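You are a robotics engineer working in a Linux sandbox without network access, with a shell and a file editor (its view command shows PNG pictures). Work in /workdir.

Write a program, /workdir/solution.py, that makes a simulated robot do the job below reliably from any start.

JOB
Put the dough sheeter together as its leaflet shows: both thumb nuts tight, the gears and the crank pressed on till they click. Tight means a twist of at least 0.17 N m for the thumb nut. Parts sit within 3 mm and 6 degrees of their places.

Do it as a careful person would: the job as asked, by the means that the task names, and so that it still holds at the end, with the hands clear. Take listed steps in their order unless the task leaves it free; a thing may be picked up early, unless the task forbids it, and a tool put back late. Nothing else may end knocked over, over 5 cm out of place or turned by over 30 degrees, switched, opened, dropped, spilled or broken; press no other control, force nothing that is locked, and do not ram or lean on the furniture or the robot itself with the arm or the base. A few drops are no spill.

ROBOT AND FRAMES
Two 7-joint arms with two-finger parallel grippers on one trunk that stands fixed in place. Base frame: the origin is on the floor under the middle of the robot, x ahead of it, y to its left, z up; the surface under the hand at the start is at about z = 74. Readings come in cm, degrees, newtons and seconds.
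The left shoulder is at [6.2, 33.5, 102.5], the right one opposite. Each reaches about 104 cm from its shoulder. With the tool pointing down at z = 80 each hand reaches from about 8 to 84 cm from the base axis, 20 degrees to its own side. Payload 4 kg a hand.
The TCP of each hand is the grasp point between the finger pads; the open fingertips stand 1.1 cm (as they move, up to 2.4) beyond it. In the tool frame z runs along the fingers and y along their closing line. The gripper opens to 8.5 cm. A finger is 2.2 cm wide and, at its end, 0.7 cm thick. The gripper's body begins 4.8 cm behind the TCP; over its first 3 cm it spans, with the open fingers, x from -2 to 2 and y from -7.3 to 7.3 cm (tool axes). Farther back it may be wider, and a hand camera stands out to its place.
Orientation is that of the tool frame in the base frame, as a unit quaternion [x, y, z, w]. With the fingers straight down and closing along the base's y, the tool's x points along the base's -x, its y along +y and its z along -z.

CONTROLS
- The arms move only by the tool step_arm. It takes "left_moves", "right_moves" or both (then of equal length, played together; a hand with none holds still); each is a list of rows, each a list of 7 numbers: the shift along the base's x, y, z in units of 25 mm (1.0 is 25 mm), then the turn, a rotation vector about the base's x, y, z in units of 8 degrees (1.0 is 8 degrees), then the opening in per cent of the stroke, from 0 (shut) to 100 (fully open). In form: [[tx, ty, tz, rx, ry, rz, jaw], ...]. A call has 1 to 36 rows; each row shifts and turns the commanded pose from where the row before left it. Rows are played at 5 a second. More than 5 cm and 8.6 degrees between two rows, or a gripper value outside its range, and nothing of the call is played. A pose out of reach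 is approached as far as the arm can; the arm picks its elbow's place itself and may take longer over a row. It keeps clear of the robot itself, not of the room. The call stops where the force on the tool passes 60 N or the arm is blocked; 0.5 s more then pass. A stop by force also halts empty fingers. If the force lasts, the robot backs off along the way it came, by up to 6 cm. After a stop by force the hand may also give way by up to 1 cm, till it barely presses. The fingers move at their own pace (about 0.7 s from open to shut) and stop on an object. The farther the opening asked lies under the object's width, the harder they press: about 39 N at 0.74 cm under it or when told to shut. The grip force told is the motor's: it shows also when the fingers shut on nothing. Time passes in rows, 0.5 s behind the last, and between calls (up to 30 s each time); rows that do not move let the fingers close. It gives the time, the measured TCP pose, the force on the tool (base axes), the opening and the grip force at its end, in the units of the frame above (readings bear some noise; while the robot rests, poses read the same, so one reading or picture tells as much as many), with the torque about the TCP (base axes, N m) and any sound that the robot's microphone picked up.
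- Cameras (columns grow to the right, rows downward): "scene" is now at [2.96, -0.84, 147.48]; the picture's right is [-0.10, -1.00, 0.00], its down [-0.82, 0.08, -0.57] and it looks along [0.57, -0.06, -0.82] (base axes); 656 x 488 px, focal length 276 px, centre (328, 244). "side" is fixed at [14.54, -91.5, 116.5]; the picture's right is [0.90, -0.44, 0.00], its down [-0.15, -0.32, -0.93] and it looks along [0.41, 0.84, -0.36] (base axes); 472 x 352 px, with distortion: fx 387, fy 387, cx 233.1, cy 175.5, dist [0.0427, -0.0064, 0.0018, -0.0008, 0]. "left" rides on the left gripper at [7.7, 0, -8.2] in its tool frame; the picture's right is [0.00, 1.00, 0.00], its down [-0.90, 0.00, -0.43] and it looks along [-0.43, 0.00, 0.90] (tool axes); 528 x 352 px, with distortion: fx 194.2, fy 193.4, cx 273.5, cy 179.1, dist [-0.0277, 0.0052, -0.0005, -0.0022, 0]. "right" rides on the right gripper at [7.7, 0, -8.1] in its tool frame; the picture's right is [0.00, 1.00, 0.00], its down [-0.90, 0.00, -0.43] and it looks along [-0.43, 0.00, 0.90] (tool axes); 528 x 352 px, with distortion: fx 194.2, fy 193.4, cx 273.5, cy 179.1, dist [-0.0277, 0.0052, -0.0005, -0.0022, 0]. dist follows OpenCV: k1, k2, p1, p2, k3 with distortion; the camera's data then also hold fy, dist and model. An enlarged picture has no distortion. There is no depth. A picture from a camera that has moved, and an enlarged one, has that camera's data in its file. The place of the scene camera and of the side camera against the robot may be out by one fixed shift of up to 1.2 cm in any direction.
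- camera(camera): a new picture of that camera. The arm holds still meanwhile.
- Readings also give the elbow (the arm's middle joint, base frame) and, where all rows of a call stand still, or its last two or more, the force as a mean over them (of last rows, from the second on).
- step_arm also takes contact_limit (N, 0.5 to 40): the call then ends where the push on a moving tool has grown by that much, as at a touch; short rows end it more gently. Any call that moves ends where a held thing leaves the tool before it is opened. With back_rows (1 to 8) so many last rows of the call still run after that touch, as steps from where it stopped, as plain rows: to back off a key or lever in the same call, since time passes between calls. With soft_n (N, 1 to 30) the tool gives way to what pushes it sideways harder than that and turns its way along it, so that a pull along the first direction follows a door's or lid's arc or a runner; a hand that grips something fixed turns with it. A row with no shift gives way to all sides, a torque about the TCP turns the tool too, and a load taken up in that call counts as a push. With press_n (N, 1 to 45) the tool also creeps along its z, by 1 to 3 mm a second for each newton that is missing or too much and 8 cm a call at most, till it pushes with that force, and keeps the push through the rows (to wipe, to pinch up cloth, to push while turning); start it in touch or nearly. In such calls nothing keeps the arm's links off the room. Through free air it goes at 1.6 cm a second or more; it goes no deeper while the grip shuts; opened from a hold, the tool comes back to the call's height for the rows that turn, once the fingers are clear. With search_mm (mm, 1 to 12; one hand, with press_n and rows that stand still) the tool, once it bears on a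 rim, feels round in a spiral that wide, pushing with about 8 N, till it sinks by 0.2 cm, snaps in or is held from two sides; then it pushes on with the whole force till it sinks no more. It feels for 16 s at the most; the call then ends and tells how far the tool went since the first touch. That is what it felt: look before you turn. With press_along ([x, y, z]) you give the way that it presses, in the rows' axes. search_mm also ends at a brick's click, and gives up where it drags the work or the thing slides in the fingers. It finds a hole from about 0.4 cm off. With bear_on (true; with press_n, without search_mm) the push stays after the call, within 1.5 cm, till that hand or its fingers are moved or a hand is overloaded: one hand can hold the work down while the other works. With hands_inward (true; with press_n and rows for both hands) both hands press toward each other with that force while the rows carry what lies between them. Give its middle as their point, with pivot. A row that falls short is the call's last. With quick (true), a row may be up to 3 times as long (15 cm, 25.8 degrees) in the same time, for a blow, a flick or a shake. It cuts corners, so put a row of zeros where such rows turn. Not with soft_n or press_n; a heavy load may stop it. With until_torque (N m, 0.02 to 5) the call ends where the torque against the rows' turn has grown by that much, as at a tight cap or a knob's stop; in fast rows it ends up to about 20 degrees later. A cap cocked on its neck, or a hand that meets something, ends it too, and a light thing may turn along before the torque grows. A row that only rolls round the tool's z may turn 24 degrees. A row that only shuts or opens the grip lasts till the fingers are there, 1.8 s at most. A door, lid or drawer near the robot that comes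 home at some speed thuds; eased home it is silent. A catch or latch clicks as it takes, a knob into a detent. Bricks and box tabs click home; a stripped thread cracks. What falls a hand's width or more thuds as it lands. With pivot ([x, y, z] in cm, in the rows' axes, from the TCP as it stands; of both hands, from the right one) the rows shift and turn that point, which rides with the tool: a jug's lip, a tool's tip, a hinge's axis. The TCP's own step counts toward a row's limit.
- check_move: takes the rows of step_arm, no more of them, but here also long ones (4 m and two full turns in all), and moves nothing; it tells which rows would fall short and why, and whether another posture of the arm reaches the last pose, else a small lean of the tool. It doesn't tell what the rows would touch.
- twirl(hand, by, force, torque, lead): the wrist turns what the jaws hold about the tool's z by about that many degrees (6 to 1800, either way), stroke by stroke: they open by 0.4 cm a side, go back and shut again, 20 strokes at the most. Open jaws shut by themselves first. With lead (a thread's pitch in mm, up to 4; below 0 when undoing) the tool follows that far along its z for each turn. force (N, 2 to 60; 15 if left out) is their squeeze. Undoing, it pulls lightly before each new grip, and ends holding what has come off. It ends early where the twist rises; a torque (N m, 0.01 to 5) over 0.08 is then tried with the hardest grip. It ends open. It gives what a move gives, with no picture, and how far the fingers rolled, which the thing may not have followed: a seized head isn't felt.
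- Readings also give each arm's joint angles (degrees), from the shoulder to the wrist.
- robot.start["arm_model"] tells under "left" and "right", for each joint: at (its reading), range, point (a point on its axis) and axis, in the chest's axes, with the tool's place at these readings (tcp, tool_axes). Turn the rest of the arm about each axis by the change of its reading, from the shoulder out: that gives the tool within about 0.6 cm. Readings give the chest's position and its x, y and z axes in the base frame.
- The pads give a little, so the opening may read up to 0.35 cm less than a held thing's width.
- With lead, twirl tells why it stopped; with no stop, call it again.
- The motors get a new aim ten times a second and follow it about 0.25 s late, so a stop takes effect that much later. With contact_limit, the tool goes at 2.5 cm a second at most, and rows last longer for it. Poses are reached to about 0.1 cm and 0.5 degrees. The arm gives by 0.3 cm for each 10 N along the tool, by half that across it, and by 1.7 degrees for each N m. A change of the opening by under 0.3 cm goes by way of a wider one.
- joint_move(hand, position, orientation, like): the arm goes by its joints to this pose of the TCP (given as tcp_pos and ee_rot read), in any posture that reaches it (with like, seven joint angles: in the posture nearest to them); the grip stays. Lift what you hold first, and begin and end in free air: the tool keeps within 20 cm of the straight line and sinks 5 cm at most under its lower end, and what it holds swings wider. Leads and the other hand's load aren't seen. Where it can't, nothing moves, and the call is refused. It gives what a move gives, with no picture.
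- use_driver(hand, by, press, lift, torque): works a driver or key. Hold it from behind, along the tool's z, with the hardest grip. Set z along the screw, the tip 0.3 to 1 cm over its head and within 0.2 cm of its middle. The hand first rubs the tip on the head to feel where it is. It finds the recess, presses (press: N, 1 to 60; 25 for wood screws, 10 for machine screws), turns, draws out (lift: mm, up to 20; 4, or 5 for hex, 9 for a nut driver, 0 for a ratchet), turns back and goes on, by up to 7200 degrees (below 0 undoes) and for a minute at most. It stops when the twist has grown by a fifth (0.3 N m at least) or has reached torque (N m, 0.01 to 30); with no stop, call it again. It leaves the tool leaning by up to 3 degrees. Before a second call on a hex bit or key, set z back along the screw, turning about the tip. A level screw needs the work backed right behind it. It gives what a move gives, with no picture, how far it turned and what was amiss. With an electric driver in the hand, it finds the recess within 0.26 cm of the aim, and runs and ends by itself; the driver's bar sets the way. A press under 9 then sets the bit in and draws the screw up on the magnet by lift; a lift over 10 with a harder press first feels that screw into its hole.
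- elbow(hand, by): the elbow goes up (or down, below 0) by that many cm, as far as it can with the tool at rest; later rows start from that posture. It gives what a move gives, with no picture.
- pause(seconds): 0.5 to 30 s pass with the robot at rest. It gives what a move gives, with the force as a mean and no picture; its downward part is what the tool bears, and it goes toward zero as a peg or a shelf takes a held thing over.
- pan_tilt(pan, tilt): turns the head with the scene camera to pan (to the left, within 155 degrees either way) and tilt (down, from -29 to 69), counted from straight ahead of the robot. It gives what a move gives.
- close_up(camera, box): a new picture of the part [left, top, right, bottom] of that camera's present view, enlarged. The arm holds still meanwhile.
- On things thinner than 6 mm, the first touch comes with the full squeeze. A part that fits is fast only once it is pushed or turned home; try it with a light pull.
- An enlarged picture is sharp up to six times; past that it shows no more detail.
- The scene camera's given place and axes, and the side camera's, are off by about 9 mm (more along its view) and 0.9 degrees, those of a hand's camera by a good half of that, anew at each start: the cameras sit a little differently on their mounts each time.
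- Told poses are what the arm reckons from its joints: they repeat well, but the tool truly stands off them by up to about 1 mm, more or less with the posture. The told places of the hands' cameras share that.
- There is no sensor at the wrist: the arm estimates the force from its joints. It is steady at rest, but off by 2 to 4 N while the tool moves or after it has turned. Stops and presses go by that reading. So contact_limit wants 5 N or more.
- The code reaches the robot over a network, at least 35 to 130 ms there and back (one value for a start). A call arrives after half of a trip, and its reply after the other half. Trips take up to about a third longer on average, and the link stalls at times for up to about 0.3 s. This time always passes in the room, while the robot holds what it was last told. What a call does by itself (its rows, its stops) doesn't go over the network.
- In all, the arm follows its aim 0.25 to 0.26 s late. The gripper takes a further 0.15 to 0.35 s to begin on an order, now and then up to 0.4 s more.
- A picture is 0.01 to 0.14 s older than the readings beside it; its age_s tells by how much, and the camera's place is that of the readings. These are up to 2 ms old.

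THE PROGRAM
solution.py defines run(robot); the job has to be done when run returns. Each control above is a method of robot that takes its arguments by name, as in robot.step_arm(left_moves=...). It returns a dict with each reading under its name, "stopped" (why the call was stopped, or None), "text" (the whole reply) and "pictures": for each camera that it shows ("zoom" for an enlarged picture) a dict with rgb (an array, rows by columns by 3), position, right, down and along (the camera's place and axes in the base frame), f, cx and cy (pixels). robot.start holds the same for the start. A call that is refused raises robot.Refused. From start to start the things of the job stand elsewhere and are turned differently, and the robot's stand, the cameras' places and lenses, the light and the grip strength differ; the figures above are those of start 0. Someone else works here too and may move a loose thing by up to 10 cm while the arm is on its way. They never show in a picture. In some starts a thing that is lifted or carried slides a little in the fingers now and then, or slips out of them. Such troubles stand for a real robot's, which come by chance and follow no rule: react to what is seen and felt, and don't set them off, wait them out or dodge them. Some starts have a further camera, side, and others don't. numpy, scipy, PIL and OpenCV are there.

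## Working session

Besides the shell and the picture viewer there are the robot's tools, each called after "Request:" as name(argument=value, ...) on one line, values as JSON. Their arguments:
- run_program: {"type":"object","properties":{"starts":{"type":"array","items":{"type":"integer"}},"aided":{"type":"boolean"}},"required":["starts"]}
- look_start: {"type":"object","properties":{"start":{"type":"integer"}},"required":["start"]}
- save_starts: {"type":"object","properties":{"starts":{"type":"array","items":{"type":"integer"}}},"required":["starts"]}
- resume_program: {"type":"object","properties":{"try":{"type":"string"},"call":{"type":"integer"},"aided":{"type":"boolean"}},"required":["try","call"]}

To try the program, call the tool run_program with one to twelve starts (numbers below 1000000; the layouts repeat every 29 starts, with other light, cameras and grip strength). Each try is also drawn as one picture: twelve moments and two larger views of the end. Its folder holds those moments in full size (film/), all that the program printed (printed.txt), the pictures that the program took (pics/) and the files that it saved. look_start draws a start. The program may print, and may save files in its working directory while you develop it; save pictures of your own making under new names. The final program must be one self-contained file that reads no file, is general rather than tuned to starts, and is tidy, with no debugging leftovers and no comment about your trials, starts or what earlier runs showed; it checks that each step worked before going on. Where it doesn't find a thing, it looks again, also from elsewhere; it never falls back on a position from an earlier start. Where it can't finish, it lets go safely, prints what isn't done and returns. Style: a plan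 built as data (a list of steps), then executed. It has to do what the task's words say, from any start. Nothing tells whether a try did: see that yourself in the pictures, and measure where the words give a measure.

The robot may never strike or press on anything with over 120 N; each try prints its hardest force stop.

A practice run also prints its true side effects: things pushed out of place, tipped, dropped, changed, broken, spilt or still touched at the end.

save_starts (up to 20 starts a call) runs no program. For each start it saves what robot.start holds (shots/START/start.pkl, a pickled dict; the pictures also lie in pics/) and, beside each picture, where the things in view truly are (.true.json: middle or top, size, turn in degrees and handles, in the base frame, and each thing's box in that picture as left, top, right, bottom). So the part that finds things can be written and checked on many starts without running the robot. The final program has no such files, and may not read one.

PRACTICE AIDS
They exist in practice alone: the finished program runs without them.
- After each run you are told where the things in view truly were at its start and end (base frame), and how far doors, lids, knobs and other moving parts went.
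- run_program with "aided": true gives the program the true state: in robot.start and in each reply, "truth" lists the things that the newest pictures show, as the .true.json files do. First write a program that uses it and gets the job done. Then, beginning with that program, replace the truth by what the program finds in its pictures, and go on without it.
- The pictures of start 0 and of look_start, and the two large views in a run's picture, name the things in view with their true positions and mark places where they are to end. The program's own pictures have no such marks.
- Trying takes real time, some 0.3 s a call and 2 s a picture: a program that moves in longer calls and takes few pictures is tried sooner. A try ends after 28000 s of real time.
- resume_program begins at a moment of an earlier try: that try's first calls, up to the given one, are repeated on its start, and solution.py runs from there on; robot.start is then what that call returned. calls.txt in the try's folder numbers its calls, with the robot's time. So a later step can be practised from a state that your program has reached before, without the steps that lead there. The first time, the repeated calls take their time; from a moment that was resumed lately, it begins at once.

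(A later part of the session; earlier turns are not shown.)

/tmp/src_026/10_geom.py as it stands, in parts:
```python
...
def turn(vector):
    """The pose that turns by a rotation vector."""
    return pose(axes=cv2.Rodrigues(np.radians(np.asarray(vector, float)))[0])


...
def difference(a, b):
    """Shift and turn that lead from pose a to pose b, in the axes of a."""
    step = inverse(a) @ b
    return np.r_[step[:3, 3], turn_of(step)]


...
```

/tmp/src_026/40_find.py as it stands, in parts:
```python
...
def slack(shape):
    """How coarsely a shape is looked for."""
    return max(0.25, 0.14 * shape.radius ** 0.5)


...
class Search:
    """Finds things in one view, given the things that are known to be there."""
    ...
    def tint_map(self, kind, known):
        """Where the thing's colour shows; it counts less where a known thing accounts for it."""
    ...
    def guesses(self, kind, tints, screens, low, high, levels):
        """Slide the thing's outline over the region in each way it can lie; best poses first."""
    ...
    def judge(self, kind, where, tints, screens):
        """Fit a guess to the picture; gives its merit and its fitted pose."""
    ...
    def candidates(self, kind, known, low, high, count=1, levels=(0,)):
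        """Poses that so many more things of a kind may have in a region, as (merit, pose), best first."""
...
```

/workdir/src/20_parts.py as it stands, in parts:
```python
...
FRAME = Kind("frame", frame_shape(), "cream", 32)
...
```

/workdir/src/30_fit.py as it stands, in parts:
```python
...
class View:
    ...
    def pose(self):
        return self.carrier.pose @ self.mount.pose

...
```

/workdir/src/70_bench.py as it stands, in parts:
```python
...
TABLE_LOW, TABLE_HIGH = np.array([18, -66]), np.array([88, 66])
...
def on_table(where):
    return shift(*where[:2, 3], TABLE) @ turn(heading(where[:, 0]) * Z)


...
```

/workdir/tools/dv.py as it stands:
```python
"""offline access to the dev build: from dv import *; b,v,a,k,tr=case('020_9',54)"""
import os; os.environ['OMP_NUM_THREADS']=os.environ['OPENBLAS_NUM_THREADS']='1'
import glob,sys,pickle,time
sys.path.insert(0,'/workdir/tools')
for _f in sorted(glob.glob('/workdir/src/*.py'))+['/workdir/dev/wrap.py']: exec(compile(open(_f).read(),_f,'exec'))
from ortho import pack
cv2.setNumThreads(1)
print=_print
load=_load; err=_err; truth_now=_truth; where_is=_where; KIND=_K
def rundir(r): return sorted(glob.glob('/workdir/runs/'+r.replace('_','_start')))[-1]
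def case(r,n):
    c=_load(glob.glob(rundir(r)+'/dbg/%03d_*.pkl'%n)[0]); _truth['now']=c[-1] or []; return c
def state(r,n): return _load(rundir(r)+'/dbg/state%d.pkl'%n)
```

Request:
run_program(starts=[34,37,41,42,43,44,45,47,48,49,50,51], aided=true)

```text
start 34: the program ran to its end; ended at 2321 s after 750 calls; force stops 0; side effects: none; picture: runs/027_start34/film.png
truly, at the start (base frame, cm): sheeter frame middle [53.4, 13.0, 82.9], turned -88.0 degrees; roller scraper middle [48.5, 54.4, 75.8], turned -111.0 degrees; steel roller middle [57.5, 30.5, 76.5], turned -90.0 degrees; blue roller middle [56.3, 37.5, 76.5], turned -90.0 degrees; bearing block middle [37.1, 33.4, 75.8], turned 103.0 degrees; bearing cap middle [37.5, -6.7, 76.2], turned 89.0 degrees; feed shelf middle [56.5, -10.6, 75.0], turned -111.0 degrees; bearing block middle [41.7, 35.6, 75.8], turned 179.0 degrees; bearing cap middle [37.9, 0.5, 76.2], turned 90.0 degrees; feed shelf middle [48.0, -30.8, 75.0], turned 8.0 degrees; tie bar middle [65.7, 45.2, 75.1], turned 15.0 degrees; gear guard middle [44.8, -13.8, 80.2], turned 58.0 degrees; thumb nut middle [45.5, -6.6, 74.9], turned 119.0 degrees; thumb nut middle [35.3, 5.6, 74.9], turned -97.0 degrees; brass gear middle [66.6, -7.6, 76.5], turned -180.0 degrees; black gear middle [66.6, -12.4, 76.5], turned -180.0 degrees
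truly, at the end (base frame, cm): sheeter frame middle [53.4, 13.0, 82.9], turned -88.0 degrees; roller scraper middle [53.4, 14.2, 77.2], turned 92.0 degrees; steel roller middle [53.4, 12.2, 81.2], turned 2.0 degrees; blue roller middle [53.4, 13.5, 85.5], turned 3.0 degrees; bearing block middle [53.8, 4.4, 84.0], turned 92.0 degrees; bearing cap middle [53.0, 24.0, 88.5], turned 92.0 degrees; feed shelf middle [59.3, 14.5, 83.6], turned -88.0 degrees; bearing block middle [53.0, 24.0, 84.0], turned 92.0 degrees; bearing cap middle [53.7, 4.5, 88.5], turned 92.0 degrees; feed shelf middle [47.4, 14.0, 83.6], turned 93.0 degrees; tie bar middle [56.1, 14.4, 90.4], turned -88.0 degrees; gear guard middle [53.9, 2.2, 84.2], turned -88.0 degrees; thumb nut middle [55.7, 24.1, 91.0], turned -63.0 degrees; thumb nut middle [56.5, 4.5, 91.0], turned -108.0 degrees; brass gear middle [53.8, 2.6, 81.2], turned 2.0 degrees; black gear middle [53.9, 2.6, 85.5], turned -177.0 degrees
ALL DONE step 21 sim 2320 real 3915 cpu 414

start 37: the program ran to its end; ended at 1002 s after 330 calls; force stops 0; side effects: sheeter shelf0 is still touched; picture: runs/027_start37/film.png
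truly, at the start (base frame, cm): sheeter frame middle [45.5, -2.3, 82.9], turned -92.0 degrees; roller scraper middle [27.9, 30.7, 75.8], turned -70.0 degrees; steel roller middle [47.5, 15.5, 76.5], turned -90.0 degrees; blue roller middle [46.3, 22.5, 76.5], turned -90.0 degrees; bearing block middle [58.4, -7.0, 75.8], turned -10.0 degrees; bearing cap middle [27.1, -11.2, 76.2], turned 70.0 degrees; feed shelf middle [33.5, -22.0, 75.0], turned -11.0 degrees; bearing block middle [25.4, -1.5, 75.8], turned 1.0 degrees; bearing cap middle [32.4, 12.3, 75.2], turned 149.0 degrees; feed shelf middle [35.5, -45.9, 75.0], turned -26.0 degrees; tie bar middle [43.5, 35.8, 75.1], turned 131.0 degrees; gear guard middle [60.0, -33.7, 80.7], turned -94.0 degrees; thumb nut middle [32.1, -1.7, 74.9], turned 0.0 degrees; thumb nut middle [49.1, -24.6, 74.9], turned -94.0 degrees; brass gear middle [56.6, -22.6, 76.5], turned -180.0 degrees; black gear middle [56.6, -27.4, 76.5], turned -180.0 degrees
truly, at the end (base frame, cm): sheeter frame middle [45.5, -2.3, 82.9], turned -92.0 degrees; roller scraper middle [45.5, -1.1, 77.2], turned -92.0 degrees; steel roller middle [45.4, -3.1, 81.2], turned 178.0 degrees; blue roller middle [45.4, -1.9, 85.5], turned 178.0 degrees; bearing block middle [45.8, 8.7, 84.0], turned 88.0 degrees; bearing cap middle [27.1, -11.2, 76.2], turned 70.0 degrees; feed shelf middle [42.3, -40.0, 76.8], turned 90.0 degrees; bearing block middle [45.2, -10.8, 84.0], turned -92.0 degrees; bearing cap middle [32.4, 12.3, 75.2], turned 149.0 degrees; feed shelf middle [50.1, -1.1, 84.3], turned 88.0 degrees; tie bar middle [43.5, 35.8, 75.1], turned 131.0 degrees; gear guard middle [60.0, -33.7, 80.7], turned -94.0 degrees; thumb nut middle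 [32.1, -1.7, 74.9], turned 0.0 degrees; thumb nut middle [49.1, -24.6, 74.9], turned -94.0 degrees; brass gear middle [56.6, -22.6, 76.5], turned -180.0 degrees; black gear middle [56.6, -27.4, 76.5], turned -180.0 degrees
The hands stay where they are: the feed shelf met something above the table
FAILED step 9 sim 1002 real 2007 cpu 207

start 41: the program ran to its end; ended at 2635 s after 895 calls; force stops 0; side effects: none; picture: runs/027_start41/film.png
truly, at the start (base frame, cm): sheeter frame middle [51.8, 8.4, 82.9], turned -81.0 degrees; roller scraper middle [54.3, 47.8, 75.8], turned 13.0 degrees; steel roller middle [47.6, 25.5, 76.5], turned -90.0 degrees; blue roller middle [46.3, 32.5, 76.5], turned -90.0 degrees; bearing block middle [30.3, 24.1, 75.8], turned -125.0 degrees; bearing cap middle [27.9, 38.4, 76.2], turned 137.0 degrees; feed shelf middle [34.2, -19.0, 75.0], turned -151.0 degrees; bearing block middle [29.8, 29.4, 75.8], turned -89.0 degrees; bearing cap middle [27.8, 0.7, 76.2], turned -2.0 degrees; feed shelf middle [33.6, -35.7, 75.0], turned -32.0 degrees; tie bar middle [45.9, 38.8, 75.1], turned -3.0 degrees; gear guard middle [55.8, -32.0, 80.2], turned -40.0 degrees; thumb nut middle [25.5, 24.2, 74.9], turned 80.0 degrees; thumb nut middle [49.8, -35.3, 74.9], turned 110.0 degrees; brass gear middle [56.6, -12.6, 76.5], turned 180.0 degrees; black gear middle [56.6, -17.4, 76.5], turned 180.0 degrees
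truly, at the end (base frame, cm): sheeter frame middle [51.8, 8.4, 82.9], turned -81.0 degrees; roller scraper middle [51.6, 9.6, 77.2], turned -81.0 degrees; steel roller middle [51.8, 7.6, 81.2], turned -171.0 degrees; blue roller middle [51.7, 8.9, 85.5], turned 9.0 degrees; bearing block middle [53.1, -0.1, 84.0], turned -81.0 degrees; bearing cap middle [50.0, 19.3, 88.5], turned 99.0 degrees; feed shelf middle [57.4, 10.5, 83.6], turned -81.0 degrees; bearing block middle [50.1, 19.3, 84.0], turned 99.0 degrees; bearing cap middle [53.1, -0.1, 88.5], turned 98.0 degrees; feed shelf middle [45.7, 8.7, 83.6], turned -81.0 degrees; tie bar middle [54.2, 9.9, 90.4], turned -81.0 degrees; gear guard middle [53.4, -2.4, 84.2], turned -81.0 degrees; thumb nut middle [55.7, 0.3, 91.0], turned 114.0 degrees; thumb nut middle [52.8, 19.7, 91.0], turned 144.0 degrees; brass gear middle [53.3, -1.9, 81.2], turned -171.0 degrees; black gear middle [53.3, -1.9, 85.5], turned 9.0 degrees
ALL DONE step 21 sim 2635 real 4407 cpu 420

start 42: the simulator could not run this start; take another

start 43: the program ran to its end; ended at 5452 s after 1675 calls; force stops 0; side effects: none; picture: runs/027_start43/film.png
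truly, at the start (base frame, cm): sheeter frame middle [54.7, 13.0, 82.9], turned -86.0 degrees; roller scraper middle [37.9, 50.0, 75.8], turned 3.0 degrees; steel roller middle [52.6, 30.5, 76.5], turned -90.0 degrees; blue roller middle [51.3, 37.5, 76.5], turned -90.0 degrees; bearing block middle [30.8, 31.4, 75.8], turned 143.0 degrees; bearing cap middle [30.8, 24.4, 76.3], turned -102.0 degrees; feed shelf middle [43.7, -18.5, 75.0], turned -1.0 degrees; bearing block middle [35.9, 36.2, 75.8], turned -136.0 degrees; bearing cap middle [33.8, 6.2, 76.2], turned -137.0 degrees; feed shelf middle [37.6, -31.1, 75.0], turned -32.0 degrees; tie bar middle [49.5, 43.4, 75.1], turned 2.0 degrees; gear guard middle [74.3, -18.5, 80.2], turned 162.0 degrees; thumb nut middle [41.9, 2.8, 74.9], turned 107.0 degrees; thumb nut middle [52.3, -10.5, 74.9], turned -103.0 degrees; brass gear middle [61.6, -7.6, 76.5], turned 180.0 degrees; black gear middle [61.6, -12.4, 76.5], turned 180.0 degrees
truly, at the end (base frame, cm): sheeter frame middle [54.7, 13.0, 82.9], turned -86.0 degrees; roller scraper middle [54.6, 14.1, 77.2], turned -87.0 degrees; steel roller middle [54.7, 12.1, 81.2], turned -176.0 degrees; blue roller middle [54.7, 13.3, 85.5], turned -176.0 degrees; bearing block middle [54.0, 24.0, 84.0], turned -86.0 degrees; bearing cap middle [54.0, 23.9, 88.5], turned 94.0 degrees; feed shelf middle [44.0, -22.0, 75.0], turned -90.0 degrees; bearing block middle [55.3, 4.3, 84.0], turned -86.0 degrees; bearing cap middle [55.3, 4.4, 88.5], turned 94.0 degrees; feed shelf middle [60.6, 14.5, 83.6], turned -86.0 degrees; tie bar middle [57.3, 14.3, 90.4], turned -86.0 degrees; gear guard middle [74.3, -18.5, 80.2], turned 162.0 degrees; thumb nut middle [57.9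, 4.5, 91.0], turned 158.0 degrees; thumb nut middle [62.7, 5.4, 75.1], turned 84.0 degrees; brass gear middle [61.6, -7.6, 76.5], turned 180.0 degrees; black gear middle [61.6, -12.4, 76.5], turned 180.0 degrees
FAILED step 15 sim 5452 real 7697 cpu 1865

start 44: the program ran to its end; ended at 3471 s after 824 calls; force stops 0; side effects: none; picture: runs/027_start44/film.png
truly, at the start (base frame, cm): sheeter frame middle [58.1, 2.4, 82.9], turned -86.0 degrees; roller scraper middle [53.1, 44.1, 75.8], turned 158.0 degrees; steel roller middle [52.5, 20.5, 76.5], turned -90.0 degrees; blue roller middle [51.3, 27.5, 76.5], turned -90.0 degrees; bearing block middle [30.8, -3.5, 75.8], turned 142.0 degrees; bearing cap middle [30.2, 13.1, 76.3], turned 89.0 degrees; feed shelf middle [46.0, -20.3, 75.0], turned -176.0 degrees; bearing block middle [36.5, 0.7, 75.8], turned 115.0 degrees; bearing cap middle [42.5, -12.3, 76.2], turned -66.0 degrees; feed shelf middle [39.2, -38.2, 75.0], turned 28.0 degrees; tie bar middle [34.7, 29.3, 75.1], turned 96.0 degrees; gear guard middle [73.8, -26.1, 80.2], turned -126.0 degrees; thumb nut middle [43.0, -1.5, 74.9], turned -117.0 degrees; thumb nut middle [38.8, -6.4, 74.9], turned 89.0 degrees; brass gear middle [61.6, -17.6, 76.5], turned -180.0 degrees; black gear middle [61.6, -22.4, 76.5], turned -180.0 degrees
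truly, at the end (base frame, cm): sheeter frame middle [58.1, 2.4, 82.9], turned -86.0 degrees; roller scraper middle [58.0, 3.6, 77.2], turned 94.0 degrees; steel roller middle [58.1, 1.5, 81.2], turned -176.0 degrees; blue roller middle [58.1, 2.8, 85.5], turned -176.0 degrees; bearing block middle [57.4, 13.4, 84.0], turned -86.0 degrees; bearing cap middle [30.2, 13.1, 76.3], turned 89.0 degrees; feed shelf middle [64.0, 4.0, 83.6], turned 93.0 degrees; bearing block middle [58.6, -6.2, 84.0], turned 94.0 degrees; bearing cap middle [42.5, -12.3, 76.2], turned -66.0 degrees; feed shelf middle [54.6, -9.9, 82.2], turned 85.0 degrees; tie bar middle [34.7, 29.3, 75.1], turned 96.0 degrees; gear guard middle [73.8, -26.1, 80.2], turned -126.0 degrees; thumb nut middle [43.0, -1.5, 74.9], turned -117.0 degrees; thumb nut middle [38.8, -6.4, 74.9], turned 89.0 degrees; brass gear middle [61.6, -17.6, 76.5], turned -180.0 degrees; black gear middle [61.6, -22.4, 76.5], turned -180.0 degrees
FAILED step 9 sim 3471 real 5700 cpu 1522

start 45: the program ran to its end; ended at 73 s after 88 calls; force stops 0; side effects: none; picture: runs/027_start45/film.png
truly, at the start (base frame, cm): sheeter frame middle [61.5, 0.9, 82.9], turned -79.0 degrees; roller scraper middle [45.7, 45.3, 75.8], turned -124.0 degrees; steel roller middle [57.6, 20.5, 76.5], turned -90.0 degrees; blue roller middle [56.3, 27.5, 76.5], turned -90.0 degrees; bearing block middle [47.7, 5.9, 75.8], turned -4.0 degrees; bearing cap middle [37.7, 22.1, 76.2], turned 1.0 degrees; feed shelf middle [46.0, -23.7, 75.0], turned -10.0 degrees; bearing block middle [36.8, -7.7, 75.8], turned -119.0 degrees; bearing cap middle [42.7, 0.2, 76.2], turned 112.0 degrees; feed shelf middle [48.7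, -43.3, 75.0], turned 11.0 degrees; tie bar middle [56.2, 32.7, 75.1], turned -1.0 degrees; gear guard middle [58.0, -15.8, 80.2], turned 96.0 degrees; thumb nut middle [58.6, -21.7, 74.9], turned 65.0 degrees; thumb nut middle [45.9, -12.8, 74.9], turned -180.0 degrees; brass gear middle [66.6, -17.6, 76.5], turned 180.0 degrees; black gear middle [66.6, -22.4, 76.5], turned 180.0 degrees
truly, at the end (base frame, cm): sheeter frame middle [61.5, 0.9, 82.9], turned -79.0 degrees; roller scraper middle [45.7, 45.3, 75.8], turned -124.0 degrees; steel roller middle [57.6, 20.5, 76.5], turned -90.0 degrees; blue roller middle [56.3, 27.5, 76.5], turned -90.0 degrees; bearing block middle [47.7, 5.9, 75.8], turned -4.0 degrees; bearing cap middle [37.7, 22.1, 76.2], turned 1.0 degrees; feed shelf middle [46.0, -23.7, 75.0], turned -10.0 degrees; bearing block middle [36.8, -7.7, 75.8], turned -119.0 degrees; bearing cap middle [42.7, 0.2, 76.2], turned 112.0 degrees; feed shelf middle [48.7, -43.3, 75.0], turned 11.0 degrees; tie bar middle [56.2, 32.7, 75.1], turned -1.0 degrees; gear guard middle [58.0, -15.8, 80.2], turned 96.0 degrees; thumb nut middle [58.6, -21.7, 74.9], turned 65.0 degrees; thumb nut middle [45.9, -12.8, 74.9], turned -180.0 degrees; brass gear middle [66.6, -17.6, 76.5], turned 180.0 degrees; black gear middle [66.6, -22.4, 76.5], turned 180.0 degrees
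FAILED step 0 sim 66 real 727 cpu 55

start 47: the simulator could not run this start; take another

start 48: the simulator could not run this start; take another

start 49: the simulator could not run this start; take another

start 50: the program ran to its end; ended at 2615 s after 639 calls; force stops 0; side effects: none; picture: runs/027_start50/film.png
truly, at the start (base frame, cm): sheeter frame middle [51.4, 12.3, 82.9], turned -99.0 degrees; roller scraper middle [35.4, 45.1, 75.8], turned 11.0 degrees; steel roller middle [47.5, 30.5, 76.5], turned -90.0 degrees; blue roller middle [46.3, 37.5, 76.5], turned -90.0 degrees; bearing block middle [36.5, -7.9, 75.8], turned 33.0 degrees; bearing cap middle [28.4, 36.7, 76.2], turned 152.0 degrees; feed shelf middle [32.3, -16.4, 75.0], turned 2.0 degrees; bearing block middle [35.7, -2.1, 75.8], turned 2.0 degrees; bearing cap middle [30.1, 4.2, 76.2], turned 3.0 degrees; feed shelf middle [39.2, -32.5, 75.0], turned 172.0 degrees; tie bar middle [56.4, 51.1, 75.1], turned 33.0 degrees; gear guard middle [66.9, -18.6, 80.2], turned 49.0 degrees; thumb nut middle [47.5, -14.1, 74.9], turned -135.0 degrees; thumb nut middle [48.5, -6.0, 74.9], turned 99.0 degrees; brass gear middle [56.6, -7.6, 76.5], turned -180.0 degrees; black gear middle [56.6, -12.4, 76.5], turned -180.0 degrees
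truly, at the end (base frame, cm): sheeter frame middle [51.4, 12.3, 82.9], turned -99.0 degrees; roller scraper middle [51.6, 13.5, 77.2], turned -99.0 degrees; steel roller middle [51.2, 11.5, 81.2], turned 171.0 degrees; blue roller middle [51.5, 12.8, 85.5], turned 171.0 degrees; bearing block middle [50.0, 3.8, 84.0], turned 81.0 degrees; bearing cap middle [28.4, 36.7, 76.2], turned 152.0 degrees; feed shelf middle [57.4, 12.5, 83.6], turned 81.0 degrees; bearing block middle [53.1, 23.2, 84.0], turned 81.0 degrees; bearing cap middle [30.1, 4.2, 76.2], turned 3.0 degrees; feed shelf middle [53.4, 9.7, 87.8], turned -143.0 degrees; tie bar middle [56.4, 51.1, 75.1], turned 33.0 degrees; gear guard middle [66.9, -18.6, 80.2], turned 49.0 degrees; thumb nut middle [47.5, -14.1, 74.9], turned -135.0 degrees; thumb nut middle [48.5, -6.0, 74.9], turned 99.0 degrees; brass gear middle [56.6, -7.6, 76.5], turned -180.0 degrees; black gear middle [56.6, -12.4, 76.5], turned -180.0 degrees
FAILED step 9 sim 2615 real 4632 cpu 1011

start 51: the program ran to its end; ended at 2158 s after 755 calls; force stops 0; side effects: sheeter cap1 on the floor; picture: runs/027_start51/film.png
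truly, at the start (base frame, cm): sheeter frame middle [51.8, 7.9, 82.9], turned -93.0 degrees; roller scraper middle [28.3, 45.3, 75.8], turned 110.0 degrees; steel roller middle [47.6, 30.5, 76.5], turned -90.0 degrees; blue roller middle [46.3, 37.5, 76.5], turned -90.0 degrees; bearing block middle [30.8, 33.9, 75.8], turned -32.0 degrees; bearing cap middle [34.5, 14.3, 76.3], turned 167.0 degrees; feed shelf middle [34.9, -17.9, 75.0], turned 4.0 degrees; bearing block middle [28.8, 28.7, 75.8], turned -163.0 degrees; bearing cap middle [28.3, -2.2, 76.2], turned -149.0 degrees; feed shelf middle [36.1, -30.3, 75.0], turned 7.0 degrees; tie bar middle [44.0, 47.2, 75.1], turned -151.0 degrees; gear guard middle [35.6, 0.8, 80.2], turned -149.0 degrees; thumb nut middle [25.3, 7.6, 74.9], turned -48.0 degrees; thumb nut middle [41.0, -9.8, 74.9], turned -175.0 degrees; brass gear middle [56.6, -7.6, 76.5], turned 180.0 degrees; black gear middle [56.6, -12.4, 76.5], turned 180.0 degrees
truly, at the end (base frame, cm): sheeter frame middle [51.8, 7.9, 82.9], turned -93.0 degrees; roller scraper middle [51.9, 9.1, 77.2], turned 87.0 degrees; steel roller middle [51.7, 7.0, 81.2], turned 177.0 degrees; blue roller middle [51.8, 8.3, 85.5], turned 177.0 degrees; bearing block middle [51.4, -0.7, 84.0], turned 87.0 degrees; bearing cap middle [34.5, 14.3, 76.3], turned 167.0 degrees; feed shelf middle [45.9, 9.4, 83.6], turned 86.0 degrees; bearing block middle [52.4, 18.9, 84.0], turned 87.0 degrees; bearing cap middle [26.7, 13.0, 2.3], turned 120.0 degrees; feed shelf middle [57.8, 8.7, 83.6], turned 87.0 degrees; tie bar middle [49.5, 47.1, 75.1], turned -148.0 degrees; gear guard middle [33.9, -16.0, 80.2], turned -60.0 degrees; thumb nut middle [25.3, 7.6,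 74.9], turned -48.0 degrees; thumb nut middle [40.7, -10.4, 74.9], turned -148.0 degrees; brass gear middle [56.6, -7.6, 76.5], turned 180.0 degrees; black gear middle [56.6, -12.4, 76.5], turned 180.0 degrees
FAILED step 10 sim 2158 real 3644 cpu 463
```

```bash
cd /workdir; cat /tmp/tfall.txt; free -g | head -2; df -h /workdir | tail -1; tools/l 027_45 0 0 | cut -c1-170 | head -14; for s in 37 44 50 43; do echo "== $s"; grep -E "Setback|DROP " runs/027_start$s/log.txt | grep -v "DROP$" | sed -E 's/Setback \([^)]*\)//' | cut -c1-130 | tail -9; done
```

```text
bearing block 11 of 14 | any 0 skew 1 shelf 0 shove 0 over 0 | max 114s | 1 L12 [ 5 -5 2] 1° shove2 !! no shove 114s | 3 L4 [-5 4 3] 1° !! no shove 49s | 5 L6 [-3 -4 3] 1° shove3 !! no shove 92s
black gear 9 of 14 | any 0 skew 1 shelf 1 shove 1 over 0 | max 1098s | 1 L20 [0 8 1] 20° [shelf l5>46,0] !! no shove 106s | 5 L12 [-3 7 2] 29° [shelf l4>42,-30] shove2 !! no shove 895s | 10 L15 [7 9 1] 1° [shelf l4>42,-22] shove2 !! no shove 1098s | 11 L5 [-2 9 1] 1° [shelf l5>70,6] shove2 !! no shove 594s | 13 L21 [4 9 1] 1° [shelf l5>40,-24] shove4 shove2 !! no shove 451s
gear guard 11 of 14 | any 0 skew 2 shelf 4 shove 3 over 0 | max 89s | 0 L14 [-1 -3 12] 2° [guard r17>44,-28 TIPPED] !! no grasp takes the gear guard to its seat 65s | 8 L16 [-6 14 3] 7° [guard l17>44,36 TIPPED] !! no grasp takes the gear guard to its seat 89s | 13 L20 [ 8 10 2] 11° [shelf l5>44,-30] shove4 !! no shove 48s
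crank 13 of 14 | any 3 skew 0 shelf 4 shove 1 over 0 | max 70s | 2 L2 [2 8 2] 15° [shelf l4>72,24] !! no shove 70s
tie bar 13 of 14 | any 0 skew 1 shelf 2 shove 1 over 11 | max 350s | 10 L13 [-8 8 1] 2° hove2 shove2 shove2 shove4 shove4 !! the tie bar is still out of reach 350s
scraper 10 of 14 | any 0 skew 3 shelf 0 shove 1 over 6 | max 467s | 3 L22 [-15 -5  4] 33° w [scraper l8>64,-22 TIPPED] !! the steel roller could not be taken up 467s | 4 L4 [ -1 -12  1] 6° shove2 !! no shove 18s | 5 L6 [-8 8 8] 67° !! no shove 59s | 12 L4 [ 4 0 10] 61° shove4 shove2 shove4 shove2 !! no grasp takes the scraper to its seat 59s
feed shelf 13 of 14 | any 1 skew 1 shelf 2 shove 0 over 7 | max 126s | 10 L19 [-13 -11  3] 50° shove4 shove2 shove2 shove2 !! no shove 126s
               total        used        free      shared  buff/cache   available
Mem:               3           0           2           0           1           3
/dev/vda        252G   17G   65G  21% /
 .0 STEP 0 call 0 real 0 cpu 0: find the frame and the parts
 22.7 Setback (find the frame and the parts): the frame is not to be seen
 29.4 Setback (find the frame and the parts): the frame is not to be seen
 35.6 Setback (find the frame and the parts): the frame is not to be seen
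 41.4 Setback (find the frame and the parts): the frame is not to be seen
 44.0 Setback (find the frame and the parts): the frame is not to be seen
 66.1 Setback (find the frame and the parts): the frame is not to be seen
 66.1 END call 88
 66.1 FAILED step 0 sim 66 real 727 cpu 55
== 37
 435.9 : the bearing block slipped out of the fingers
 618.9 DROP carry 0.71 feed shelf [52.24 -2.83 98.33]
 696.7 : the feed shelf slipped out of the fingers
 815.1 DROP lift feed shelf [ 59.34 -12.    87.96]
 932.7 : the feed shelf met something above the table
 950.8 : the feed shelf met something above the table
 961.5 : the feed shelf met something above the table
 972.5 : the feed shelf met something above the table
 986.9 : the feed shelf met something above the table
== 44
 521.4 DROP carry 0.83 feed shelf [53.23  3.17 99.1 ]
1707.7 : the feed shelf is not to be seen
2110.0 : the fingers cannot get at the feed shelf
2148.2 : the feed shelf is not where it seemed to be
2709.3 : the feed shelf is not to be seen
3459.9 : the feed shelf is not to be seen
== 50
 526.0 DROP carry 0.84 feed shelf [44.85  0.17 98.4 ]
1507.0 : the feed shelf is not to be seen
2164.4 : the feed shelf is not to be seen
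2561.6 : the left hand fell short: None
2573.5 : the left hand fell short: None
2590.7 : the feed shelf is not where it seemed to be
== 43
1674.9 DROP carry 0.48 thumb nut [55.66 -3.41 98.41]
2052.4 : the thumb nut is not where it seemed to be
2488.8 : the left hand fell short: None
2695.2 : the thumb nut is not where it seemed to be
3539.0 : the fingers cannot get at the thumb nut
3582.9 : the thumb nut is not where it seemed to be
4199.8 : the thumb nut is not to be seen
4776.1 : the thumb nut is not to be seen
5417.7 : the fingers cannot get at the thumb nut
```

```bash
cd /workdir && cat > /tmp/t5.py <<'EOF'
import sys; sys.path.insert(0,'/workdir/tools')
from dv import *
b,v,a,k,tr=case('027_45',1); S=Search(v)
_,v,a,k,tr=case('027_45',2)
print([(round(m,2),w[:3,3]) for m,w in list(S.candidates(FRAME,[],TABLE_LOW,TABLE_HIGH))[:3]])
f=[x for x in tr if x['name']=='sheeter frame'][0]; true=on_table(pose(f['centre'])@turn(Z*f['yaw'])@pose(-FRAME.shape.middle))
print(S.judge(FRAME,true,S.tint_map(FRAME,[]),[])[0],S.judge(FRAME,true,S.masks[None].astype(np.float32),[])[0], np.median(v.rgb[::4,::4],(0,1)))
im=v.rgb[:,:,::-1]; m=np.dstack([S.masks['cream']*255]*3).astype(np.uint8)
cv2.imwrite('view/a.png',cv2.resize(np.vstack([im,m]),None,fx=900/im.shape[1],fy=900/im.shape[1],interpolation=cv2.INTER_AREA))
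EOF
python3 /tmp/t5.py
```

```text
[(np.float64(0.23), array([61.85,  2.7 , 73.07])), (np.float64(0.1), array([85.52, -3.74, 73.43])), (np.float64(0.1), array([86.08, 13.09, 74.85]))]
0.5374355104597327 0.5374355104597327 [136. 106.  67.]
```

View /workdir/view/a.png

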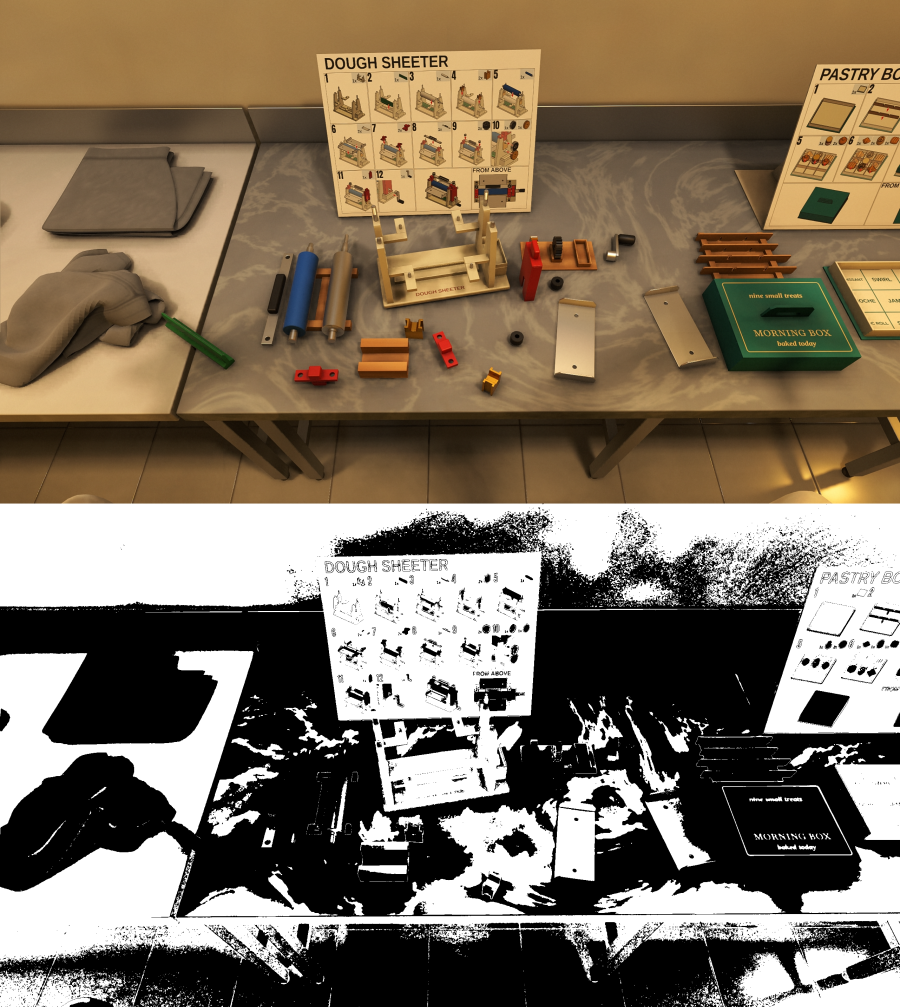

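```bash
cd /workdir && cat tools/ov.py | head -20; tools/l 027_44 9 9 'track_frame|route' | cut -c1-190 | sed -n 5,14p; tools/l 027_44 9 9 'track_frame|route' | grep -E "study feed shelf \.[3-9]|shove" | cut -c1-190;  tools/l 027_50 9 9 'track_frame|route' | grep -E "study feed shelf \.[3-9]|shove|REFUSED|fell short" | cut -c1-190; ls runs/027_start44/dbg/*likeliest.jpg | head -9 | cut -c22-24 | xargs; ls runs/027_start50/dbg/*likeliest.jpg | cut -c22-24 | head -12 | xargs; tools/l 027_37 8 9 'track_frame' | cut -c1-190 | tail -32 | head -24
```

```text
import sys,glob,cv2; sys.path.insert(0,'/workdir/tools')
from ortho import pack
d=sorted(glob.glob('/workdir/runs/%s'%sys.argv[1].replace('_','_start')))[-1]
ims=[]; W=528
for a in sys.argv[2:]:
    if a[0]=='w': W=int(a[1:]); continue
    if '_' in a: d=sorted(glob.glob('/workdir/runs/%s'%a.replace('_','_start')))[-1]; continue
    for f in sorted(glob.glob(d+('/dbg/%03d_*.jpg'%int(a) if a.isdigit() else '/dbg/*%s*.jpg'%a))):
        im=cv2.imread(f); k=W/im.shape[1]; ims.append(cv2.resize(im,None,fx=k,fy=k,interpolation=cv2.INTER_AREA))
pack(ims,'a')
 521.4 DROP carry .83 feed shelf [53.23 3.17 99.1 ]
 522.9 Setback (set a feed shelf on the pins of the other side): the feed shelf DROP
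 526.6 #59 likeliest feed shelf [48.5 .93 78.7 ] ERR [-6.1 10.83 -3.5 ]
 559.9 #60 study feed shelf .04/(.07/65 .06/60) d[. . . . . .] [48.5 .93 78.7 ] yaw 93.8 up [-. -. -1.] low 3.67 ERR [-6.1 10.83 -3.5 ]
 652.4 #64 likeliest feed shelf [67.39 9.4 75.68] ERR [3.39 5.4 -7.92]
 668.1 #65 study feed shelf .04/(.26/36 .05/69) d[. . . . . .] [67.39 9.4 75.68] yaw 92.3 up [.01 -.03 -1. ] low .54 ERR [3.39 5.4 -7.92]
 701.2 #67 likeliest feed shelf [67.98 -6.07 74.93] ERR [3.98 -10.07 -8.67]
 717.6 #68 study feed shelf .03/(.23/60 .03/51) d[. . . . . .] [67.98 -6.07 74.93] yaw -87.3 up [-. .01 -1. ] low -.11 ERR [3.98 -10.07 -8.67]
 752.3 #69 likeliest feed shelf [48.66 .47 75.21] ERR [-5.94 10.37 -6.99]
 768.4 #70 study feed shelf .01/(.02/49 .03/69) d[. . . . . .] [48.66 .47 75.21] yaw -86.8 up [-. . -1.] low .17 ERR [-5.94 10.37 -6.99]
 490.1 #57 study feed shelf .47/(.72/81 .49/89) d[-.09 .09 .04 .45 .28 -.05] [39.21 -38.23 75.01] yaw 28.0 up [-. .01 1. ] low -.02 ERR [.01 -.03 .01]
2110.0 #128 study feed shelf .48/(.63/48 .00/0) d[2.67 1.11 2.25 .29 .13 -.19] [80.48 18.74 75. ] yaw 2.7 up [. . -1.] low -.00 ERR [16.48 14.74 -8.6 ]
2110.0 shove left tilt 25 [80.48 18.74 75. ] yaw 2.7 up [. . -1.] low -.00
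 496.6 #57 study feed shelf .44/(.71/81 .42/90) d[-.04 .13 .18 .79 1.41 -.44] [39.2 -32.49 74.97] yaw -7.9 low -.04 ERR [-. .01 -.03]
1622.5 #105 study feed shelf .31/(.56/69 .44/46) d[2.08 -.73 .56 -3.5 114.93 134.63] [44.43 -66.44 78.33] yaw 179.5 up [-.07 .98 .17] low .19 ERR [-8.97 -76.14 -9.47]
2294.3 #140 study feed shelf .36/(.55/97 .48/91) d[1.76 -2.73 -2.85 4.47 1.23 -.22] [44.36 -69.76 75.45] yaw .3 up [-.01 .08 1. ] low .06 ERR [-9.04 -79.46 -12.35]
2557.6 REFUSED joint_move was refused: it found no way there; nothing moved [15.266694533170094, 36.20956567659415, 99.10192216461382]
2561.6 Setback (set a feed shelf on the pins of the other side): the left hand fell short: None
2568.2 REFUSED joint_move was refused: it found no way there; nothing moved [14.266308607184419, 32.64424534961729, 98.85717788917096]
2573.5 Setback (set a feed shelf on the pins of the other side): the left hand fell short: None
059 062 063 064 067 069 072 075 076
059 060 062 065 069 073 075 076 077 078 079 080
 772.2 route feed shelf NONE
 772.2 route feed shelf right cost 10.9 w .2 tilts [30, 25] open [1.7, 1.7] 
 801.3 #72 settle feed shelf .65/74 d[-.11 .06 .03 .27 -.29 .39] [57.56 -3.33 75.79] yaw 118.5 up [.06 .09 .99] low -.00 ERR [-.04 -.03 -.01]
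 812.0 pick feed shelf True w .23
 815.1 DROP lift feed shelf [59.34 -12. 87.96]
 817.3 Setback (set a feed shelf on the pins of the other side): the feed shelf DROP
 823.0 #73 likeliest feed shelf [55.88 -1.11 76.03] ERR [-.22 -.11 .23]
 846.5 #74 study feed shelf .41/(.64/86 .45/66) d[-.12 .05 -.24 -3.8 13.82 179.27] [56.12 -1.01 75.78] yaw 72.9 up [-.04 .15 .99] low -.07 ERR [.02 -.01 -.02]
 846.5 route feed shelf right cost 7.5 w .2 tilts [15, 24] open [1.7, 1.7] 
 892.2 #75 settle feed shelf .54/50 d[.02 -.01 .03 -.74 -.63 -.03] [56.13 -1. 75.81] yaw 72.8 up [-.03 .14 .99] low .09 ERR [.03 . .01]
 902.9 pick feed shelf True w .23
 914.6 #76 track_hold feed shelf .59/59 d[.97 .02 .24 .85 -30.94 -.02] ERR [-.01 .1 .09]
 932.7 c310 right {'contact_limit': 7} [46.43, -35.83, 81.43] F [-.4, -.9, -.2] T [.1, -.05, .02] w .23 5: TOUCH 
 932.7 set_down [46.43 -35.83 81.43]
 932.7 Setback (set a feed shelf on the pins of the other side): the feed shelf met something above the table
 950.8 c314 right {'contact_limit': 7} [57.51, -48.19, 80.49] F [-1.0, -1.5, .7] T [.14, .24, .03] w .23 7: TOUCH 
 950.8 set_down [57.51 -48.19 80.49]
 950.8 Setback (set a feed shelf on the pins of the other side): the feed shelf met something above the table
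 961.5 c318 right {'contact_limit': 7} [45.85, -28.55, 79.62] F [-1.6, 2.1, -.9] T [-.31, -.03, .06] w .23 9: TOUCH 
 961.5 set_down [45.85 -28.55 79.62]
 961.5 Setback (set a feed shelf on the pins of the other side): the feed shelf met something above the table
 972.5 c322 right {'contact_limit': 7} [47.53, -46.07, 79.63] F [.8, -1.0, .6] T [.29, .16, -.04] w .23 9: TOUCH 
 972.5 set_down [47.53 -46.07 79.63]
 972.5 Setback (set a feed shelf on the pins of the other side): the feed shelf met something above the table
```

```bash
cd /workdir && python3 tools/ov.py 027_44 w450 59 w900 128 027_50 w450 59 w900 140; tools/l 027_43 15 15 'track_frame|route' | grep -vE "study thumb nut \.[0-1]" | cut -c1-170 | sed -n 5,22p
```

```text
2790.2 #206 study thumb nut .46/(.12/0 .70/6) d[.99 -1.66 1.91 -123.6 123.42 -.4 ] [52. 5.61 78.25] yaw 92.9 up [1. -. -.06] low 2.99 ERR [-10.7 .21 3.15]
2838.1 #209 likeliest thumb nut [63.6 8.61 78.23] ERR [.9 3.21 3.13] tilt 90 [64.48 10.56 79.99] ERR [1.78 5.16 4.89]
2845.7 #210 study thumb nut .31/(.35/14 .32/14) d[3.04 -.53 -2.21 -.11 -129.32 -125.04] [62.76 5.5 75.18] yaw -4.4 up [1. -. .] low -.02 ERR [.06 .1 .08]
2869.7 #212 likeliest thumb nut [59.09 5.74 83.98] ERR [1.19 1.24 -7.02]
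2884.2 #213 study thumb nut .25/(.31/14 .30/7) d[8.8 -4.52 -.08 -72.52 -19.73 -25.81] [62.77 5.49 75.19] yaw 83.5 up [-.87 -.5 . ] low -.01 ERR [.07 .09 .09]
2896.5 #215 likeliest thumb nut [56.79 27.09 78.28] ERR [-5.91 21.69 3.18]
2923.6 #217 likeliest thumb nut [45.02 23.91 84.05] ERR [-12.88 19.41 -6.95] tilt 0 [49.26 22.81 76.64] ERR [-13.44 17.41 1.54]
2948.8 #219 study thumb nut .35/(.45/5 .15/2) d[-3.36 -1.18 2.65 .01 171.53 54.53] [49.33 21.71 80. ] yaw 92.0 up [1. -. -.] low 4.80 ERR [-13.37 16.31 4.9 ]
2968.9 #220 likeliest thumb nut [46.4 18.07 80.01] ERR [-11.5 13.57 -10.99] tilt 0 [47.86 21.28 78.22] ERR [-14.84 15.88 3.12]
2968.9 REFUSED joint_move was refused: it found no way there; nothing moved [19.622783023829815, 18.057523577332528, 105.24450460532263]
2998.5 #221 study thumb nut .36/(.45/8 .00/0) d[-.67 -5.11 3.11 47.59 -118.6 -47.71] [49.97 21.73 78.56] yaw 37.7 up [-.52 -.29 -.81] low 3.13 ERR [-12.73 16.33 3.46]
3050.4 #226 likeliest thumb nut [59.79 24.32 78.21] ERR [-2.91 18.92 3.11] tilt 90 [60.69 23.67 80.01] ERR [-2.01 18.27 4.91]
3068.6 #227 study thumb nut .35/(.52/4 .00/0) d[-1.17 -1.56 .86 -.42 .28 .01] [58.65 23.44 76.65] yaw 1.9 up [-. 1. .] low 1.45 ERR [-4.05 18.04 1.55]
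3082.5 #228 study thumb nut .40/(.00/1 .54/9) d[.21 -.01 -1.16 68.99 72.38 -66.09] [59.75 21.5 80.26] yaw -86.9 up [-. 1. .05] low 5.05 ERR [-2.95 16.1 5.16]
3093.2 #229 likeliest thumb nut [61.38 23.45 84. ] ERR [-1.32 18.05 8.9 ] tilt 90 [60.44 23.03 79.99] ERR [-2.26 17.63 4.89]
3112.7 #230 study thumb nut .35/(.15/1 .51/9) d[1.09 -3.97 -.57 56.18 62.32 77.33] [59.85 21.57 80.12] yaw .9 up [1. . .07] low 4.90 ERR [-2.85 16.17 5.02]
3142.6 #234 likeliest thumb nut [63.89 4.81 78.18] ERR [1.19 -.59 3.08]
3155.4 #235 study thumb nut .28/(.35/13 .29/13) d[-2.99 .61 1.18 -2.49 .03 . ] [62.73 5.5 75.19] yaw -.7 up [1. -. .] low -.01 ERR [.03 .1 .09]
```

View /workdir/view/a.png

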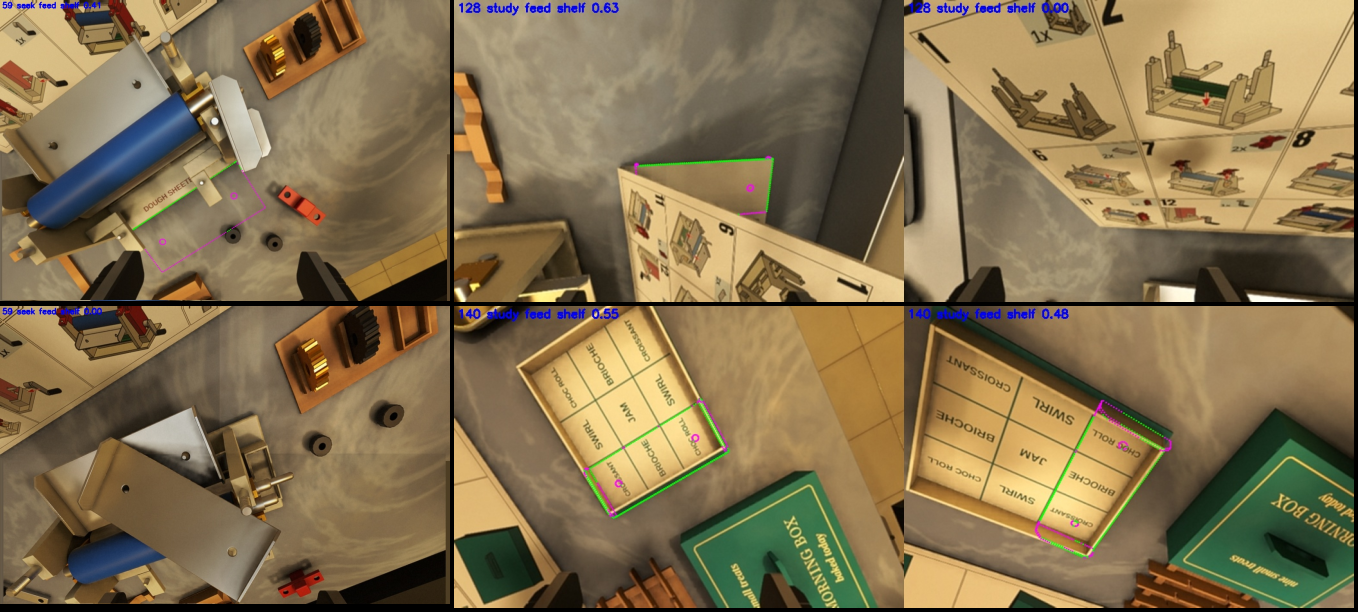

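```bash
cd /workdir && cat > /tmp/t5.py <<'EOF'
import sys; sys.path.insert(0,'/workdir/tools')
from dv import *
for n in (2,4):
    b,v,a,k,tr=case('027_45',n); S=Search(v)
    f=[x for x in tr if x['name']=='sheeter frame'][0]; true=on_table(pose(f['centre'])@turn(Z*f['yaw'])@pose(-FRAME.shape.middle)); T=S.tint_map(FRAME,[])
    m,w=S.judge(FRAME,true,T,[]); print(m,difference(true,w))
    G=S.guesses(FRAME,T,[],TABLE_LOW,TABLE_HIGH,(0,))
    for i,g in enumerate(G[:60]):
        if np.linalg.norm((g-w)[:3,3])<6: m,q=S.judge(FRAME,g,T,[]); print(i,difference(w,g)[[0,1,2,5]],'%.2f'%m,difference(w,q)[[0,1,2,5]])
print(slack(FRAME.shape),np.degrees(2.2*slack(FRAME.shape)/FRAME.shape.radius))
EOF
python3 /tmp/t5.py
```

```text
0.5374355104597327 [-0.5   0.91 -1.45 -0.6  -0.15 -0.15]
0 [ -0.33  -0.73   1.44 179.61] 0.36 [  0.01  -0.    -0.   179.98]
1 [  -0.33   -0.64    1.45 -176.19] 0.36 [  0.01  -0.     0.   179.98]
3 [-0.46 -1.99  1.43 -0.38] 0.54 [-0. -0.  0. -0.]
8 [ 0.69 -0.79  1.44 12.18] 0.09 [ 0.7  -1.13  1.57 10.52]
9 [ -0.33  -0.82   1.44 175.43] 0.36 [  0.01  -0.     0.   179.98]
11 [0.18 5.64 1.51 3.8 ] 0.11 [0.02 5.32 1.52 0.74]
20 [0.32 1.96 1.47 3.8 ] 0.07 [-0.08  1.45  2.11  3.5 ]
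26 [0.33 1.88 1.47 7.99] 0.10 [0.35 2.33 0.75 8.24]
41 [ -0.34  -0.91   1.44 171.24] 0.14 [ -0.5   -0.72   1.01 178.05]
48 [ 0.55 -1.68  1.43 16.36] 0.08 [ 0.49 -1.13  0.62 15.75]
49 [ 0.4   2.07  1.47 12.18] 0.08 [0.48 2.62 0.58 9.48]
51 [-0.3  -1.09  1.44 -4.57] 0.54 [ 0. -0.  0. -0.]
53 [  -0.5    -1.37    1.44 -172.01] 0.17 [  -0.39   -0.23    0.11 -177.24]
0.5383900769258595 [-0.5   0.91 -1.45 -0.6  -0.15 -0.15]
0 [  -0.33   -0.64    1.45 -176.19] 0.39 [  0.01  -0.    -0.   179.98]
1 [ -0.48  -1.54   1.44 179.61] 0.39 [  0.01  -0.     0.   179.98]
4 [ 0.35 -2.23  1.43  3.8 ] 0.15 [-0.11 -1.66  1.68  1.94]
5 [ 0.35 -2.14  1.43 -0.38] 0.21 [-0.01 -0.33  0.06  0.28]
8 [ 0.69 -0.79  1.44 12.18] 0.09 [ 0.62 -1.34  1.81  9.59]
10 [0.18 5.64 1.51 3.8 ] 0.11 [0.03 5.29 1.56 0.27]
23 [0.33 1.88 1.47 7.99] 0.11 [0.35 2.32 0.79 8.26]
40 [ -0.34  -0.91   1.44 171.24] 0.13 [ -0.49  -0.84   1.17 177.65]
43 [ 0.55 -1.68  1.43 16.36] 0.08 [ 0.51 -1.26  0.78 15.59]
47 [-0.3  -1.09  1.44 -4.57] 0.54 [ 0. -0.  0. -0.]
52 [  -0.5    -1.37    1.44 -172.01] 0.16 [  -0.37   -0.23    0.08 -177.1 ]
0.5878966564320364 4.202429092892318
```

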